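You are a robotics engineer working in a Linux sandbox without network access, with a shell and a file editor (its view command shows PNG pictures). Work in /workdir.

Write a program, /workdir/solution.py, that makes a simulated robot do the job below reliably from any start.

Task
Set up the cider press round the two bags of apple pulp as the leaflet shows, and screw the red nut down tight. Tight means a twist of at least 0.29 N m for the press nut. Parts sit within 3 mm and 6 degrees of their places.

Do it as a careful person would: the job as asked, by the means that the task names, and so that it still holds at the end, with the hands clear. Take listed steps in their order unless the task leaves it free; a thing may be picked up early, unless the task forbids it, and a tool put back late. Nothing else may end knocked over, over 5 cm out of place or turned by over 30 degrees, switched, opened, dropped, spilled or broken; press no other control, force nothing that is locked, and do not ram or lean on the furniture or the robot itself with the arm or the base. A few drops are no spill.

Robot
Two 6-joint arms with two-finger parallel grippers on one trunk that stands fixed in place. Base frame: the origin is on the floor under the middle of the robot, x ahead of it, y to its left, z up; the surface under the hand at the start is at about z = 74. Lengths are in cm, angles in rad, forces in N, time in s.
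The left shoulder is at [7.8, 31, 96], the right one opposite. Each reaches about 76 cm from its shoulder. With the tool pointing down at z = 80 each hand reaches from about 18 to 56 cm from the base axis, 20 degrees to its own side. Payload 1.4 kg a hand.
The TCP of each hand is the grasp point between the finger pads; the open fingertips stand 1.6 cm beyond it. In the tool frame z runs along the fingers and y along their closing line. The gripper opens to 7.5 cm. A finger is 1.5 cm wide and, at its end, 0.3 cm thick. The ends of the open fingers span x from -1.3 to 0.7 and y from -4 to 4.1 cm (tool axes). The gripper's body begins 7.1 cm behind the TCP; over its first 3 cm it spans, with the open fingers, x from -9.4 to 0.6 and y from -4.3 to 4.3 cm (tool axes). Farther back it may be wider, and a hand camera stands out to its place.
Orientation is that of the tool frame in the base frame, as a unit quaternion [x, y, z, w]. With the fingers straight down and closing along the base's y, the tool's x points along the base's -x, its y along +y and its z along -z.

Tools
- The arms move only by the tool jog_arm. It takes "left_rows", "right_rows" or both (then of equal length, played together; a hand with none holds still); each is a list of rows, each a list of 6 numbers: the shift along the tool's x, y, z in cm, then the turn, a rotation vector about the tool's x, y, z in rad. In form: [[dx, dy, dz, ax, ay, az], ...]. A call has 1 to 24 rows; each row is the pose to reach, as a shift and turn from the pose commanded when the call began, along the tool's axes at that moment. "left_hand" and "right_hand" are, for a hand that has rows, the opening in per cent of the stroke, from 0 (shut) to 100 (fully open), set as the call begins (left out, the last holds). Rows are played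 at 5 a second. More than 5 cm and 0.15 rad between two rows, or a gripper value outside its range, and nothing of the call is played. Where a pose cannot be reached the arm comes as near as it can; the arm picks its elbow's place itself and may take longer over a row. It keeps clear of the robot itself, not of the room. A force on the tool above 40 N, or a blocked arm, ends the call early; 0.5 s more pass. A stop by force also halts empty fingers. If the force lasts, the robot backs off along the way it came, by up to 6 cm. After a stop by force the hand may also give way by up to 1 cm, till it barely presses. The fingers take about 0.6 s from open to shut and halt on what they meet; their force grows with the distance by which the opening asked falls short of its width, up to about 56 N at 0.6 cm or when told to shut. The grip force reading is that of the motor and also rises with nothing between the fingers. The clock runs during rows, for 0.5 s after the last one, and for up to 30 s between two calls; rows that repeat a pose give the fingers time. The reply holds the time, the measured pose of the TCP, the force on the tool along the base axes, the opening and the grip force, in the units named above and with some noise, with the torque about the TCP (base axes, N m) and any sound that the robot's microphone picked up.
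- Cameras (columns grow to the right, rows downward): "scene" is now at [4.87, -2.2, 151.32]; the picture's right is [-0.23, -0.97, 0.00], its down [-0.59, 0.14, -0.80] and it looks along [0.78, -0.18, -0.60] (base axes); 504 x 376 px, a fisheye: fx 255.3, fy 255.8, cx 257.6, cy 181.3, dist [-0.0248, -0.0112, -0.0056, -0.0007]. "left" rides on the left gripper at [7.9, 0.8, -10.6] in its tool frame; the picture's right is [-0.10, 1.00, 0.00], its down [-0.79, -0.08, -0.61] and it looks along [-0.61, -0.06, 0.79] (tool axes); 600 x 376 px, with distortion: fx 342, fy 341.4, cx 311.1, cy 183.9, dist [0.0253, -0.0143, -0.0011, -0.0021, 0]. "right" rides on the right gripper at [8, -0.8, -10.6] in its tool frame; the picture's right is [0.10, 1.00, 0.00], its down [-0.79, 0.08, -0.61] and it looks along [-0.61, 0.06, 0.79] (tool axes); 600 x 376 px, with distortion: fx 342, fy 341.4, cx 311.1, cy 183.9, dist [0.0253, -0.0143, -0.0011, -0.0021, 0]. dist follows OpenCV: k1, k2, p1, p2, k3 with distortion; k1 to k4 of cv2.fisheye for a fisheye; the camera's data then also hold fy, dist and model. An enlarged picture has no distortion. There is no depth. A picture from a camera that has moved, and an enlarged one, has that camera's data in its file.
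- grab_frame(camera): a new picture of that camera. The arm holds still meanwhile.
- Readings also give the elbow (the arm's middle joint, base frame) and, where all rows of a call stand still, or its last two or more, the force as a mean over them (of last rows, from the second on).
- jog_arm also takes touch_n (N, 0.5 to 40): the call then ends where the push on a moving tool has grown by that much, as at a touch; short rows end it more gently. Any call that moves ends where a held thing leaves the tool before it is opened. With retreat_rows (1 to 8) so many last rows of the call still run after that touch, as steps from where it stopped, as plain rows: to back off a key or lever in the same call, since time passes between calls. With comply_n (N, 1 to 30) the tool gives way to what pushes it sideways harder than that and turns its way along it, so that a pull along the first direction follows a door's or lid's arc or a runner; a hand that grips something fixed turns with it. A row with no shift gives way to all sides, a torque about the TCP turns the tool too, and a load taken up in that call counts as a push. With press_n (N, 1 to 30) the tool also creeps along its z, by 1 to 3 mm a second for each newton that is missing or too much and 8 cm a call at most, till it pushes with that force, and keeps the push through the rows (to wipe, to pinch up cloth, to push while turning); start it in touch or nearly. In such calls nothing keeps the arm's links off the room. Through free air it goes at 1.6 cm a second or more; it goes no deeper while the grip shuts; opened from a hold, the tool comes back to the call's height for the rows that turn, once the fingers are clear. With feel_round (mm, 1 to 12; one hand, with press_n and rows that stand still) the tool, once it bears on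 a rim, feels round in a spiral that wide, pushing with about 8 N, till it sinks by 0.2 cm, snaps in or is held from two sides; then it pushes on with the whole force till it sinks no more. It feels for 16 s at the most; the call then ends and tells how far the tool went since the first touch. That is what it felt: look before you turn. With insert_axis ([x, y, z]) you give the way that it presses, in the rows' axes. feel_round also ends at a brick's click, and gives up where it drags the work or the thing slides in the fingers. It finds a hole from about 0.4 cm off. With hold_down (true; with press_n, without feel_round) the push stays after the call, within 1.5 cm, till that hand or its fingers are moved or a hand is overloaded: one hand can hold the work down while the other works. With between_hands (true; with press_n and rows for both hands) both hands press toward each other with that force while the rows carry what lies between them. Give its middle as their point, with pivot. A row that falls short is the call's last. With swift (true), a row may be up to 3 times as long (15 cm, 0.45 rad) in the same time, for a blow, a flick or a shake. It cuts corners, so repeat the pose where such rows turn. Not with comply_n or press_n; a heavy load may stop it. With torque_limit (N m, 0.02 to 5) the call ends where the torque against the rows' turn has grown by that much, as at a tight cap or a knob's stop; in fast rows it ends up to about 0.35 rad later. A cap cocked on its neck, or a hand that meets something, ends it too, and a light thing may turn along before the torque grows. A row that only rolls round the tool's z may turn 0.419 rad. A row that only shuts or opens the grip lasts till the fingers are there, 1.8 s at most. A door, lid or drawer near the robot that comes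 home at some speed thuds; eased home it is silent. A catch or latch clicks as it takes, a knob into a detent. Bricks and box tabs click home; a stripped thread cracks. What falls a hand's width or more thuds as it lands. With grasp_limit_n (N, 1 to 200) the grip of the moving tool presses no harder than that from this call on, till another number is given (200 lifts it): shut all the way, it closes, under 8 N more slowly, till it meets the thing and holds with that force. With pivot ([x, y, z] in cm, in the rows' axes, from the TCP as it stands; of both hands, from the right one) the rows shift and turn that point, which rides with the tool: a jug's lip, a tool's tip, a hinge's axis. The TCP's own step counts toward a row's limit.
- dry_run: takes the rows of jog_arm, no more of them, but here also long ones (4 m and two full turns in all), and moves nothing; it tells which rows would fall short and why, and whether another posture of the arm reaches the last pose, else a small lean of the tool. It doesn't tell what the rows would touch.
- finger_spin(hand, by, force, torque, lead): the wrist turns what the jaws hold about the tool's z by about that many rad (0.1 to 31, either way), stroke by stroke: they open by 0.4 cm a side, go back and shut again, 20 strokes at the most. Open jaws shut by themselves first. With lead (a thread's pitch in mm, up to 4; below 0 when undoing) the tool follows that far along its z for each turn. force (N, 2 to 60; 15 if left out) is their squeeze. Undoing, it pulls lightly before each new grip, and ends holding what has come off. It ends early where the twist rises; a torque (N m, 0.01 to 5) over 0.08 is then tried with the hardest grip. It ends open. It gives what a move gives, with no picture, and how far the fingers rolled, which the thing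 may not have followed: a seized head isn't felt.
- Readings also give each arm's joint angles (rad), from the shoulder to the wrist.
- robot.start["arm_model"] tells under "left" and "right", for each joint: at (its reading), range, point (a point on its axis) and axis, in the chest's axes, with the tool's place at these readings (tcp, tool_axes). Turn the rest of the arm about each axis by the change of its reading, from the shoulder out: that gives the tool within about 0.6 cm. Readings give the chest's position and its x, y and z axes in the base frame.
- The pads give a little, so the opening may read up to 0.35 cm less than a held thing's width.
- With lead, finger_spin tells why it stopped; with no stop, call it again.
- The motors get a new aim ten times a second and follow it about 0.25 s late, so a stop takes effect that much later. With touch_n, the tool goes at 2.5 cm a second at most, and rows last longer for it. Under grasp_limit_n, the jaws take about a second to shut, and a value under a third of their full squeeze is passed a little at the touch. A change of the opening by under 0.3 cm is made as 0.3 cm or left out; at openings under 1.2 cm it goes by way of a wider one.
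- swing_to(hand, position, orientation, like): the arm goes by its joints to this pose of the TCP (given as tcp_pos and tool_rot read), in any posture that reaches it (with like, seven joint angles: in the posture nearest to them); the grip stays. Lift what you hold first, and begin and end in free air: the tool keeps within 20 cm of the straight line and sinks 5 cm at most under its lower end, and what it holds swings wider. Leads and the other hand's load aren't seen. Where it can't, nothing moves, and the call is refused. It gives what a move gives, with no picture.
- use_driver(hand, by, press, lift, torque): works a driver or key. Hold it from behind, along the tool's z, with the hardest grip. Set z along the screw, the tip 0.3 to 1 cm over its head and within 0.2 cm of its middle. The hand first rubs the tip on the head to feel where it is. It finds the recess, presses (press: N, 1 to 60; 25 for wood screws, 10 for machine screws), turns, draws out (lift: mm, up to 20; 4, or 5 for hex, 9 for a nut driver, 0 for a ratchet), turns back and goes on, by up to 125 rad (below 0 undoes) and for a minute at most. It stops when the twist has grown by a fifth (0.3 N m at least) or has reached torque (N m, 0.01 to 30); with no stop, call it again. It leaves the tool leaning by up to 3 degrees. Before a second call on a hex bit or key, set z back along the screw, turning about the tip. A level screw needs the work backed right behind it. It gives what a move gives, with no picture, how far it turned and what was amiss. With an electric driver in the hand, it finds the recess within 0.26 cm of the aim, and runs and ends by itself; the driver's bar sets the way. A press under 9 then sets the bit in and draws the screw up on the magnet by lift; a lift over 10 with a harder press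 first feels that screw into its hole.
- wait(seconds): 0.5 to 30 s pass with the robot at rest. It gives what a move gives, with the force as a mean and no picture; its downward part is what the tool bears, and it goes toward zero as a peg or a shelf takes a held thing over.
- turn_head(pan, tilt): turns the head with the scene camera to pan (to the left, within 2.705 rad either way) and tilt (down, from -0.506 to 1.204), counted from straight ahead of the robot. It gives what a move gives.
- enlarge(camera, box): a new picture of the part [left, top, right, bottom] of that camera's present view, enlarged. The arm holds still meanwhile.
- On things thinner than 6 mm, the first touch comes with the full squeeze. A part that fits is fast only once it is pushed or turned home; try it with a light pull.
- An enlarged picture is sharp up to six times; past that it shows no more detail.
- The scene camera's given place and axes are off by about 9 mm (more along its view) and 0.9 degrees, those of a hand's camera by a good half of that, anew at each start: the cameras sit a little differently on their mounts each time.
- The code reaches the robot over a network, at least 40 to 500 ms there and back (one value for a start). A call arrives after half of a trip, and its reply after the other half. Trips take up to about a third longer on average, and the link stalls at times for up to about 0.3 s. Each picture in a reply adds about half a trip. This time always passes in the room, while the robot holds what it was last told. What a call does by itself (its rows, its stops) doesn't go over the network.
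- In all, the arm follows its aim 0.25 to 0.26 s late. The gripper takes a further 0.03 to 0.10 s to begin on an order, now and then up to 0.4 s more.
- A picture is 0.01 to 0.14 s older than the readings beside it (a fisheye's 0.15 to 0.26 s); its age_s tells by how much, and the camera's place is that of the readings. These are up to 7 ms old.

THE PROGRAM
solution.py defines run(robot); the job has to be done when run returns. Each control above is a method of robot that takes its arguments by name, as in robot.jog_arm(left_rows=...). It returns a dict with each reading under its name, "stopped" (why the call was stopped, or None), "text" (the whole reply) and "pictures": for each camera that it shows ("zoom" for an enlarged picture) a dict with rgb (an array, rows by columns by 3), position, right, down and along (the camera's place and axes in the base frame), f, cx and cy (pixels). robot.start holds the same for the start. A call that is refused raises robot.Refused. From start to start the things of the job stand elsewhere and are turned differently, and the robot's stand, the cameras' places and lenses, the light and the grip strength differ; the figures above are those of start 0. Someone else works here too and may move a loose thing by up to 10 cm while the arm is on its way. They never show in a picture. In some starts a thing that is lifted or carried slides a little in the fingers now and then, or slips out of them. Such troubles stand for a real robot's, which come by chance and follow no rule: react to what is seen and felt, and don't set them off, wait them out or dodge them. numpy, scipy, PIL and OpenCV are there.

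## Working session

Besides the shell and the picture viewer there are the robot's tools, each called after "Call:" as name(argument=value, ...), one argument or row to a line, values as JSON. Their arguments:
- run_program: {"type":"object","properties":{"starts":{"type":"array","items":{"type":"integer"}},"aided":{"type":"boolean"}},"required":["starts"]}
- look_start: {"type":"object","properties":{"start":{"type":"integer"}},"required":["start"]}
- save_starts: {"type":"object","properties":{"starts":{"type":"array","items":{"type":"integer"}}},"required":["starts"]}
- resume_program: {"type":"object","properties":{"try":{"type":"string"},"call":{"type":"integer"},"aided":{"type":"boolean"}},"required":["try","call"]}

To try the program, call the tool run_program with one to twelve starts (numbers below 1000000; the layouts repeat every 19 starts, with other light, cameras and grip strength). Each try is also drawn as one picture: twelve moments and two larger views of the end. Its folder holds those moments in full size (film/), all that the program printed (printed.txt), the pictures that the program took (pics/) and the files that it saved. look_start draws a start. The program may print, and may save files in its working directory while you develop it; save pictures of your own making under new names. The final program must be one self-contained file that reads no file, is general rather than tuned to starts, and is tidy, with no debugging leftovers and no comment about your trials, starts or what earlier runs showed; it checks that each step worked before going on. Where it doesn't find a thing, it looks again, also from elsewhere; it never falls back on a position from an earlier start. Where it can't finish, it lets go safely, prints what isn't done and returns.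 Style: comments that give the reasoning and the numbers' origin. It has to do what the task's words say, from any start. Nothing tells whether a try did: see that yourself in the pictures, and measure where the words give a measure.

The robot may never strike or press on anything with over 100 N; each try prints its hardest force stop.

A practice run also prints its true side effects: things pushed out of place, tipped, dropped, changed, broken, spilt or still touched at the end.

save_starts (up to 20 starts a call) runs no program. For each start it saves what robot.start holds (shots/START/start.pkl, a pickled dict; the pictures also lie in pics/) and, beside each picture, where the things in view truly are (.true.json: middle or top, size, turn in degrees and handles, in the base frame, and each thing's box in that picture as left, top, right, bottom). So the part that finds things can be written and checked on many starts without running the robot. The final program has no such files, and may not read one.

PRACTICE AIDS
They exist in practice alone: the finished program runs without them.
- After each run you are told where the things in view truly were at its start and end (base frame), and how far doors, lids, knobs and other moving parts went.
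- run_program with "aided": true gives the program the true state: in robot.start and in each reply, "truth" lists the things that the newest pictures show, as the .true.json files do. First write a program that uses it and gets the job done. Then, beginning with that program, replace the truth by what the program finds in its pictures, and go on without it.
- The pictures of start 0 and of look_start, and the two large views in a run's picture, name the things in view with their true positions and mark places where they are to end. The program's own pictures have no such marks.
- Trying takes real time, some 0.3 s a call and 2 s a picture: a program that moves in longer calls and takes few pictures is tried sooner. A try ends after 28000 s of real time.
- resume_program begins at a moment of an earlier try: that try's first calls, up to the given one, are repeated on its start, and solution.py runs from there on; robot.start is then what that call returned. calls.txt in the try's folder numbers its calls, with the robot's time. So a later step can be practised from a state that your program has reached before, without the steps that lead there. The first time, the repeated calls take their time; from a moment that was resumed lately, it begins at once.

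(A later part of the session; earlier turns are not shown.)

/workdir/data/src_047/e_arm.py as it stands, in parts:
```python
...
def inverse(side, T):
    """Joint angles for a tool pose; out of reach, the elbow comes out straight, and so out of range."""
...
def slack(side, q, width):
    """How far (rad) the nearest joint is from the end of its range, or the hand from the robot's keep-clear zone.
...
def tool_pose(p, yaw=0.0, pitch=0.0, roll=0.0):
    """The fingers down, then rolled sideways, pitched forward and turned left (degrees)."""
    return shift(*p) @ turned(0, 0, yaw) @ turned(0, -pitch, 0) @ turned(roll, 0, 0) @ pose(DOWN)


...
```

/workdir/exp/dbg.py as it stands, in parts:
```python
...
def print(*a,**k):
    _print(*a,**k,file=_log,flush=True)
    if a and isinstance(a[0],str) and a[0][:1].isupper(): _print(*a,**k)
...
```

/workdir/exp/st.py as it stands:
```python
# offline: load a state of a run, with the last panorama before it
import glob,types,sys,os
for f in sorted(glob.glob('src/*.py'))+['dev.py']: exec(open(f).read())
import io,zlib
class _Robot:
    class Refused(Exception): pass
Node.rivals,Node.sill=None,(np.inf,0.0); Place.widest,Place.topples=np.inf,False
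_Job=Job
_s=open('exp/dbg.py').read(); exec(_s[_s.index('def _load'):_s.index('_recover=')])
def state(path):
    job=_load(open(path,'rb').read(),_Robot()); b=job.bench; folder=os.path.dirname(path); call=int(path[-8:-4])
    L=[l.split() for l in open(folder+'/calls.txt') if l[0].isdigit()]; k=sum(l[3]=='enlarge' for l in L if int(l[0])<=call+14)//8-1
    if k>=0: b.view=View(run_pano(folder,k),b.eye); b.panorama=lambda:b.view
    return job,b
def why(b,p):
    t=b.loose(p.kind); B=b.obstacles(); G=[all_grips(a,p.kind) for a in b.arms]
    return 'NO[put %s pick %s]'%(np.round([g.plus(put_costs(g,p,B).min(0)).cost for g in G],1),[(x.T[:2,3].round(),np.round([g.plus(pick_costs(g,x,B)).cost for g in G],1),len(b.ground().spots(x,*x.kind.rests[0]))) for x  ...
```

View /workdir/runs/047_start140/film.png

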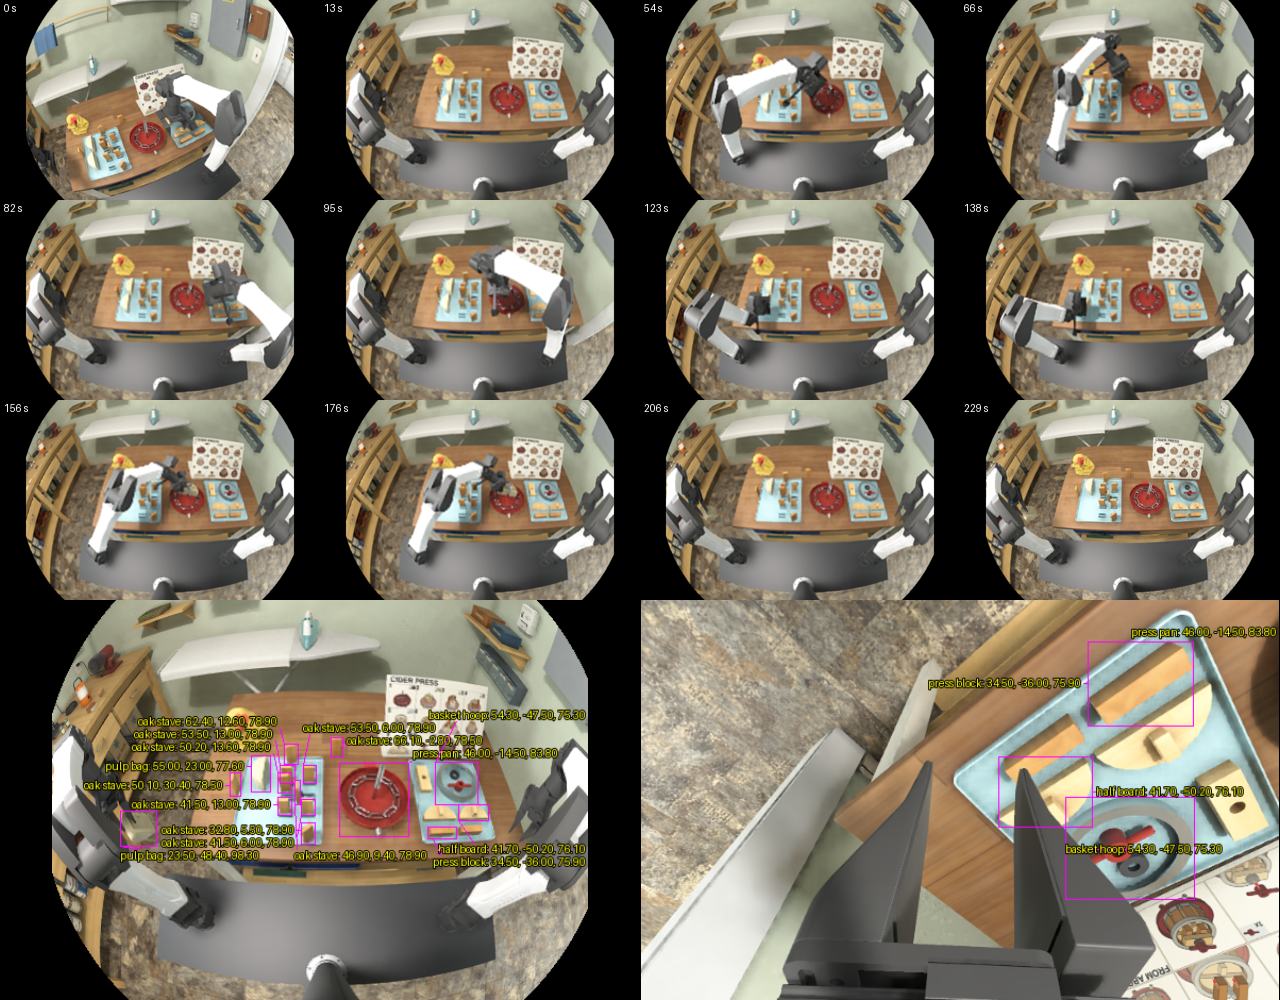

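View /workdir/runs/047_start144/film.png

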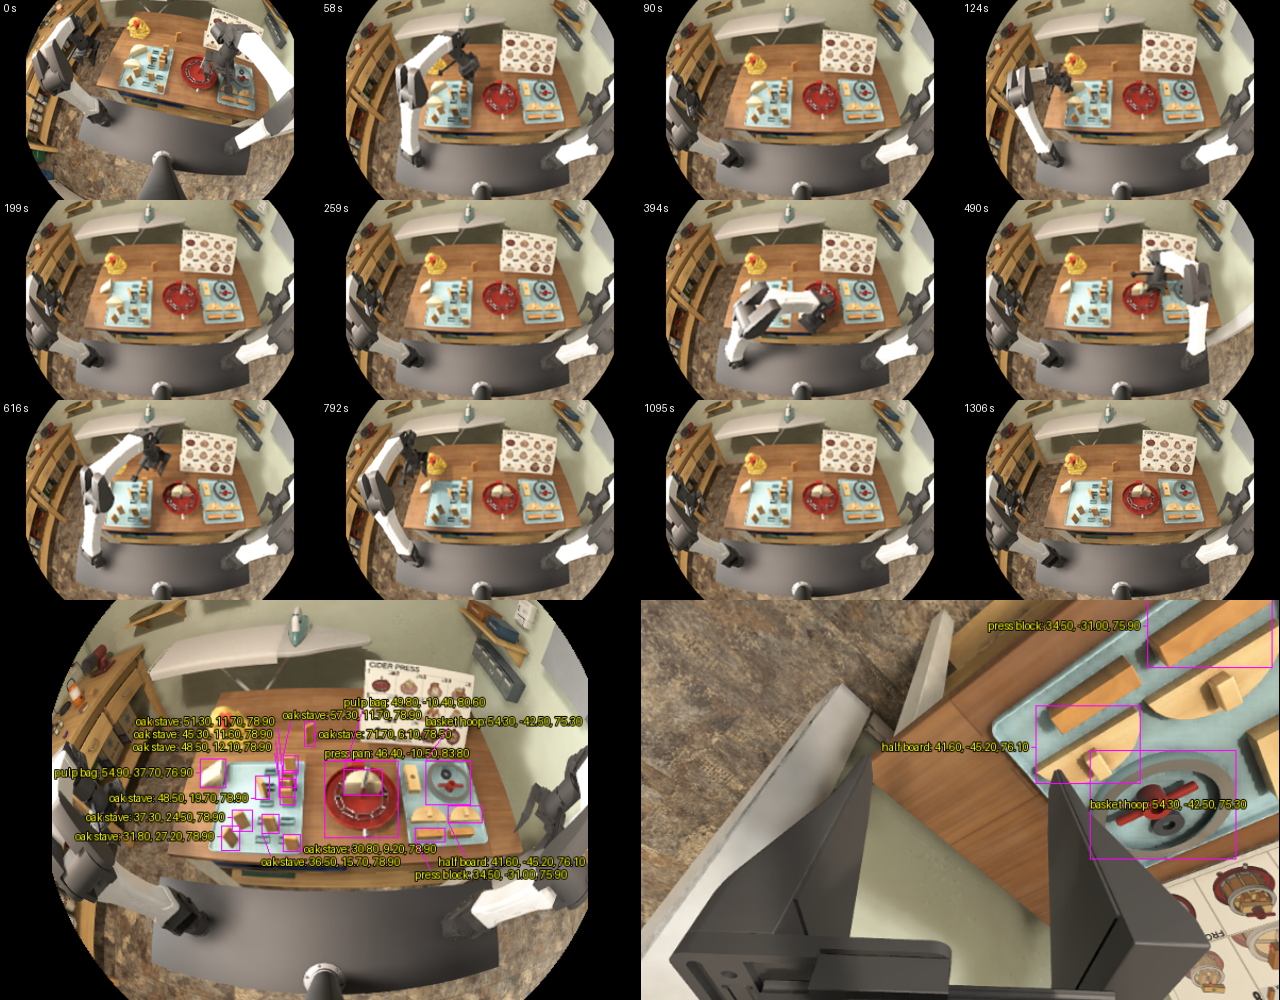

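View /workdir/runs/047_start145/film.png

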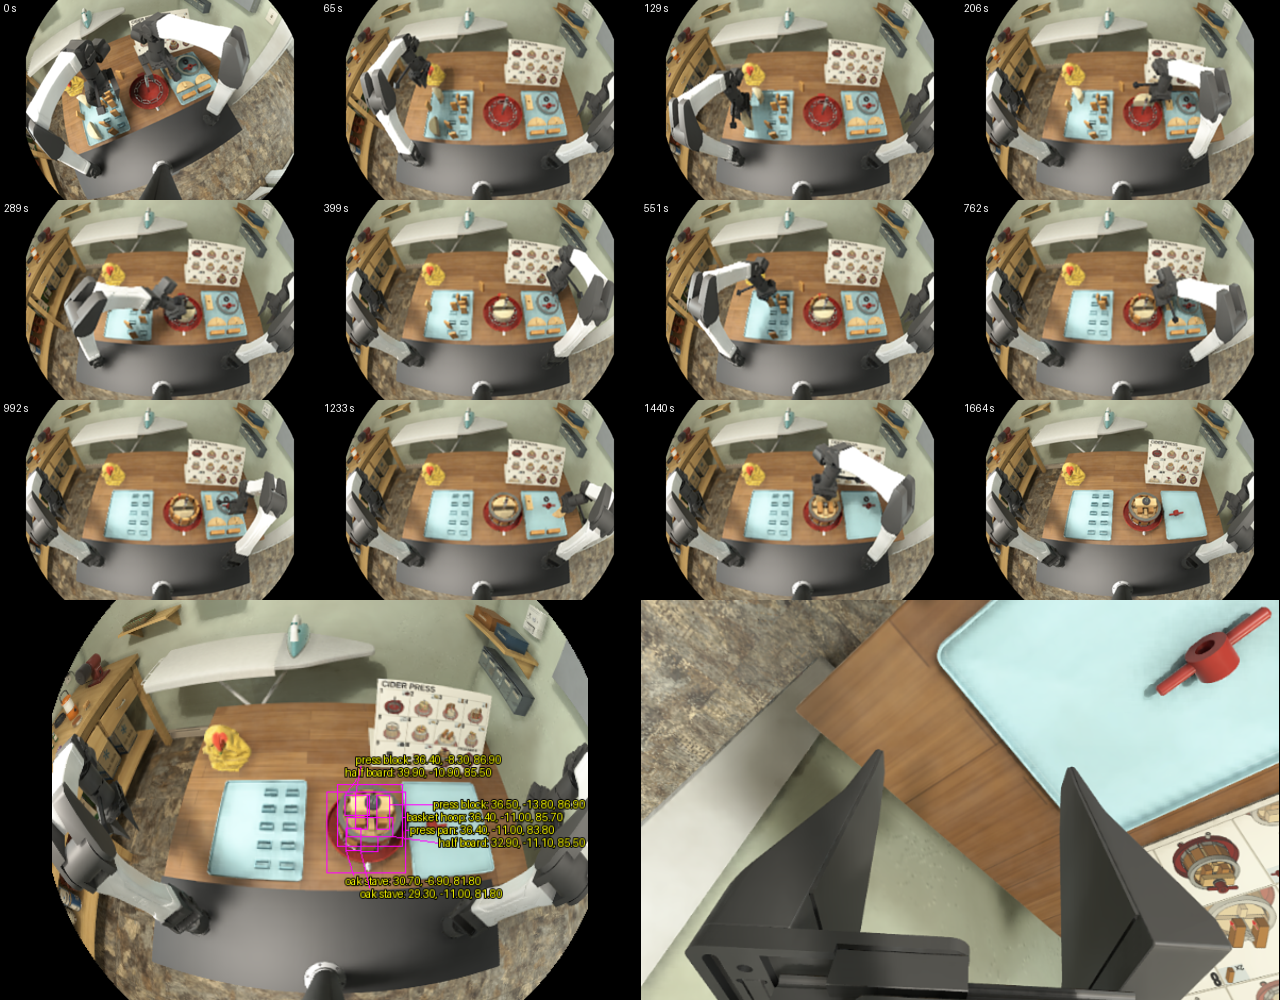

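```bash
cd /workdir && export OMP_NUM_THREADS=1 OPENBLAS_NUM_THREADS=1 && cat dev.py | head -60; cat exp/fall.py; cat > exp/t70.py <<'E'
import glob
for f in sorted(glob.glob('src/*.py')): exec(open(f).read())
np.set_printoptions(precision=2,suppress=True,linewidth=190)
for dz in (-3,0,1,2,3,4):
    q=inverse(1,tool_pose((22,47,100+dz),yaw=45)); print(dz,q,slack(1,q,4.5))
E
python3 exp/t70.py
```

```text
import pickle, time, glob, sys, json
from PIL import Image
PIXEL_MIDDLE=0.0
def load(f):
    L=pickle.load(open(f,'rb'))
    for e in L:
        if 'pic' in e and e['pic']['rgb'].ndim<3: e['pic']['rgb']=cv2.imdecode(e['pic']['rgb'],1)
    return L
def draw(view,outlines,s=2,crop=None):
    im=cv2.resize(view.rgb,None,fx=s,fy=s,interpolation=cv2.INTER_CUBIC)
    for o in outlines:
        if o.view is not view or not len(o.index): continue
        for uv,n,f in zip(o.uv,o.normals,o.found()):
            p=(uv+0.5)*s-0.5; t=np.array([n[1],-n[0]])*1.2
            cv2.line(im,tuple(np.int32((p-t)*16)),tuple(np.int32((p+t)*16)),(0,255,0) if f else (0,0,255),1,cv2.LINE_AA,4)
    return im
def tile(ims,cols,out='pics/m.png'):
    w=max(i.shape[1] for i in ims);h=max(i.shape[0] for i in ims); rows=(len(ims)+cols-1)//cols
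    W=np.zeros((h*rows,w*cols,3),np.uint8)
    for k,i in enumerate(ims): W[(k//cols)*h:(k//cols)*h+i.shape[0],(k%cols)*w:(k%cols)*w+i.shape[1]]=i
    Image.fromarray(W).save(out)
def truth(n):
    seen={}
    for c in ('scene','left','right'):
        for t in json.load(open(f'shots/{n%19}/pics/000_{c}.true.json'))['things']: seen[(t['name'],tuple(t['centre']))]=t
    return list(seen.values())
np.set_printoptions(precision=3,suppress=True,linewidth=170)
RUNS={n:f'runs/009_start{n}/log.pkl' for n in (19,22,23,26,27,28,29,31,33,34,36)}; RUNS.update({n:f'runs/014_start{n}/log.pkl' for n in (32,35,37)})
def pano(n):
    L=load(RUNS[n]); return stitch([e['pic'] for e in L[1:9]],(-0.81,-0.41),(0.81,0.43)),L
def true_nodes(n):
    K={'press pan':(PAN,shift(0,-0.2,-9.8)),'oak stave':(STAVE,shift()),'pulp bag':(BAG,shift()),'half board':(BOARD,shift(z=-0.95)),'press block':(BLOCK,shift()),'basket hoop':(HOOP,shift())}
    return [Node(flat(*t['centre'],rad(t['yaw']))@K[t['name']][1],None,K[t['name']][0].shape,K[t['name']][0]) for t in truth(n) if t['tilt']<1]
def meas(r,h): return pose(Rotation.from_quat(r[h+'_tool_rot']).as_matrix(),r[h+'_tcp_pos'])
def pic(path):
    p=json.load(open(path[:-4]+'.json')); p['rgb']=np.array(Image.open(path).convert('RGB')); return p
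def run_pano(folder,k=0):
    fs=sorted(glob.glob(folder+'/pics/*_zoom.png'),key=lambda f:int(f.split('/')[-1].split('_')[0]))[8*k:8*k+8]
    return stitch([pic(f) for f in fs],(-0.81,-0.41),(0.81,0.43))
exec(open('exp/st.py').read())
import re
np.set_printoptions(precision=2,suppress=True,linewidth=190)
def pano_at(folder,call):
    calls=[(int(l.split()[0]),l.split()[3]) for l in open(folder+'/calls.txt') if l[0].isdigit() and l.split()[3] in ('grab_frame','enlarge')]
    fs=sorted((f for f in glob.glob(folder+'/pics/*.png') if '/000_' not in f),key=lambda f:int(os.path.basename(f).split('_')[0]))
    for k in range(len(calls)-7):
        if calls[k][0]>=call and all(c[1]=='enlarge' for c in calls[k:k+8]) and calls[k+7][0]==calls[k][0]+7:
            return stitch([pic(f) for f in fs[k:k+8]],(-0.81,-0.41),(0.81,0.43))
if __name__=='__main__':
  for path in sys.argv[1:]:
    job=_load(open(path,'rb').read(),None); b=job.bench; folder=os.path.dirname(path); call=int(path[-8:-4])
    P=pano_at(folder,call); b.eye=b.eye or Node(camera_pose(P)); b.view=View(P,b.eye); b.panorama=lambda:b.view
    for a in b.arms:
        if a.held and a.width<a.held.kind.widths.min()-0.6: b.phantoms.append(a.held.world); b.forget(a.held); a.held=None
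    old=list(b.things); t=time.process_time()
    _F=Finder
    class Finder(_F):
        def accept(s,least,pl=lambda n:True):
            T=sorted(filter(pl,s.trials),key=lambda n:-n.quality)[:3]
            if len(old): print('  trials',s.fallen,[(n.kind.name,*n.T[:3,3].round(1).tolist(),round(np.degrees(tilt_of(n.T))),round(float(n.quality),2)) for n in T])
            return _F.accept(s,least,pl)
    b.survey(); Finder=_F
    print(path,len(b.things),'%.0fs'%(time.process_time()-t),[(n.kind.name,n.T[:3,3],round(np.degrees(tilt_of(n.T))),round(n.quality,2)) for n in b.things if n not in old and (old or n.quality<.6 or n.T[2,2]<.99)],flush=True)
    B=[b.pan]+b.things; cv2.imwrite('/tmp/f%s_%d.jpg'%(folder.split('start')[1],call),draw(b.view,[Outline(b.view,x,B) for x in B],1)[...,::-1])
-3 [-0.81  0.02  1.84  1.28  1.57 -0.03] 0.2600127727209094
0 [-0.81  0.02  1.72  1.4   1.57 -0.03] 0.14097496102901252
1 [-0.81  0.03  1.68  1.43  1.57 -0.03] 0.1011002770702365
2 [-0.81  0.03  1.64  1.48  1.57 -0.03] 0.060999906483213184
3 [-0.81  0.04  1.59  1.52  1.57 -0.03] 0.02058055878798748
4 [-0.81  0.04  1.54  1.56  1.57 -0.03] -0.020265655548974415
```

```bash
cd /workdir && ls runs/047_start140/pics | grep png | tr '\n' ' '; ls runs/047_start145/pics | grep png | sort -n | tail -42 | tr '\n' ' '; tail -75 runs/047_start145/calls.txt | tr '\n' ';'; cat mont.py
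```

```text
000_left.png 000_right.png 000_scene.png 007_zoom.png 008_zoom.png 009_zoom.png 010_zoom.png 011_zoom.png 013_zoom.png 014_zoom.png 015_zoom.png 021_left.png 025_left.png 029_left.png 033_zoom.png 037_right.png 041_right.png 045_right.png 048_zoom.png 053_left.png 056_left.png 072_left.png 073_zoom.png 079_left.png 080_zoom.png 090_left.png 091_zoom.png 098_zoom.png 099_zoom.png 100_zoom.png 101_zoom.png 102_zoom.png 103_zoom.png 104_zoom.png 105_zoom.png 1014_right.png 1024_right.png 1025_zoom.png 1027_right.png 1028_zoom.png 1053_right.png 1054_zoom.png 1057_right.png 1059_right.png 1070_zoom.png 1071_zoom.png 1072_zoom.png 1073_zoom.png 1074_zoom.png 1075_zoom.png 1076_zoom.png 1077_zoom.png 1081_right.png 1083_zoom.png 1084_zoom.png 1085_zoom.png 1086_zoom.png 1087_zoom.png 1088_zoom.png 1089_zoom.png 1090_zoom.png 1091_zoom.png 1092_zoom.png 1093_zoom.png 1094_zoom.png 1095_zoom.png 1096_zoom.png 1097_zoom.png 1098_zoom.png 1099_zoom.png 1100_zoom.png 1101_zoom.png 1102_zoom.png 1103_zoom.png 1104_zoom.png 1105_zoom.png 1106_zoom.png 974 1512.0 s jog_arm;975 1513.0 s jog_arm;976 1513.9 s jog_arm;977 1514.9 s jog_arm;978 1515.9 s jog_arm;979 1516.9 s jog_arm;980 1517.8 s jog_arm;981 1518.8 s jog_arm;982 1519.8 s jog_arm;983 1521.0 s jog_arm;984 1522.2 s jog_arm;985 1523.3 s jog_arm;986 1524.3 s jog_arm;987 1525.3 s jog_arm;988 1526.3 s jog_arm;989 1527.2 s jog_arm;990 1528.2 s jog_arm;991 1529.2 s jog_arm;992 1530.8 s jog_arm;993 1531.9 s jog_arm;994 1533.8 s jog_arm;995 1535.8 s jog_arm;996 1535.9 s grab_frame;997 1536.0 s enlarge;998 1544.0 s jog_arm;999 1545.0 s jog_arm;1000 1545.1 s grab_frame;1001 1547.1 s jog_arm;1002 1547.2 s grab_frame;1003 1549.2 s jog_arm;1004 1550.2 s jog_arm;1005 1551.4 s jog_arm;1006 1552.4 s jog_arm;1007 1553.3 s jog_arm;1008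 1554.8 s jog_arm;1009 1557.0 s jog_arm;1010 1560.1 s jog_arm;1011 1563.8 s jog_arm;1012 1564.5 s swing_to;1013 1564.6 s enlarge;1014 1564.7 s enlarge;1015 1564.8 s enlarge;1016 1564.9 s enlarge;1017 1565.0 s enlarge;1018 1565.1 s enlarge;1019 1565.2 s enlarge;1020 1565.3 s enlarge;1021 1598.1 s jog_arm;1022 1599.4 s wait;1023 1599.4 s grab_frame;1024 1622.2 s jog_arm;1025 1622.2 s enlarge;1026 1622.3 s enlarge;1027 1622.4 s enlarge;1028 1622.5 s enlarge;1029 1622.6 s enlarge;1030 1622.7 s enlarge;1031 1622.8 s enlarge;1032 1622.9 s enlarge;1033 1643.9 s enlarge;1034 1644.0 s enlarge;1035 1644.1 s enlarge;1036 1644.2 s enlarge;1037 1644.3 s enlarge;1038 1644.4 s enlarge;1039 1644.5 s enlarge;1040 1644.6 s enlarge;1041 1663.7 s enlarge;1042 1663.8 s enlarge;1043 1663.9 s enlarge;1044 1664.0 s enlarge;1045 1664.1 s enlarge;1046 1664.2 s enlarge;1047 1664.3 s enlarge;1048 1664.4 s enlarge;import sys
from PIL import Image, ImageDraw
def mont(files,out,cols,scale=1.0):
    ims=[Image.open(f).convert('RGB') for f in files]
    ims=[i.resize((int(i.width*scale),int(i.height*scale)),Image.LANCZOS) for i in ims]
    w=max(i.width for i in ims);h=max(i.height for i in ims)
    rows=(len(ims)+cols-1)//cols
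    W=Image.new('RGB',(w*cols,h*rows))
    d=ImageDraw.Draw(W)
    for k,i in enumerate(ims):
        W.paste(i,((k%cols)*w,(k//cols)*h)); d.text(((k%cols)*w+2,(k//cols)*h+2),files[k].split('/')[-1],fill=(255,255,0))
    W.save(out)
if __name__=='__main__':
    mont(sys.argv[4:],sys.argv[1],int(sys.argv[2]),float(sys.argv[3]))
```

```bash
cd /workdir && grep -h "out of reach" runs/*/log.txt runs/*/printed.txt 2>/dev/null | cut -c1-330 | head -8; grep -l "left the tool" runs/*/log.txt runs/*/printed.txt | tr '\n' ' '; python3 mont.py pics/m.png 3 0.8 runs/047_start145/pics/{1057_right,1059_right,1081_right}.png runs/047_start144/pics/{051_left,054_left,079_left,082_left,092_left,103_left}.png
```

```text
  !! call 1020 jog_arm ["right hand out of reach, approached as far as the arm can: row 1 (row 1: the arm can't take that pose from this posture; short by 0.0 cm and 0.07 rad)", 'stops so far: 2']
  !! call 318 jog_arm ["right hand out of reach, approached as far as the arm can: row 2 (row 2: the arm would meet the robot's body; short by 0.4 cm and 0.0 rad)"]
  !! call 380 jog_arm ["right hand out of reach, approached as far as the arm can: row 2 (row 2: the arm would meet the robot's body; short by 0.3 cm and 0.0 rad)"]
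  !! call 149 jog_arm ['left hand out of reach, approached as far as the arm can: row 1 (row 1: joint 6 at its end (1 is at the shoulder); short by 0.3 cm and 0.017 rad)']
left hand out of reach, approached as far as the arm can: row 1 (row 1: the arm would meet the robot's body; short by 0.5 cm and 0.0 rad)
left hand out of reach, approached as far as the arm can: row 1 (row 1: the arm would meet the robot's body; short by 0.5 cm and 0.0 rad)
runs/024_start6/log.txt runs/028_start6/log.txt runs/029_start91/log.txt runs/034_start108/log.txt runs/041_start123/log.txt runs/024_start6/printed.txt runs/028_start6/printed.txt runs/029_start91/printed.txt runs/034_start108/printed.txt runs/041_start123/printed.txt runs/047_start144/printed.txt runs/047_start145/printed.txt 
```

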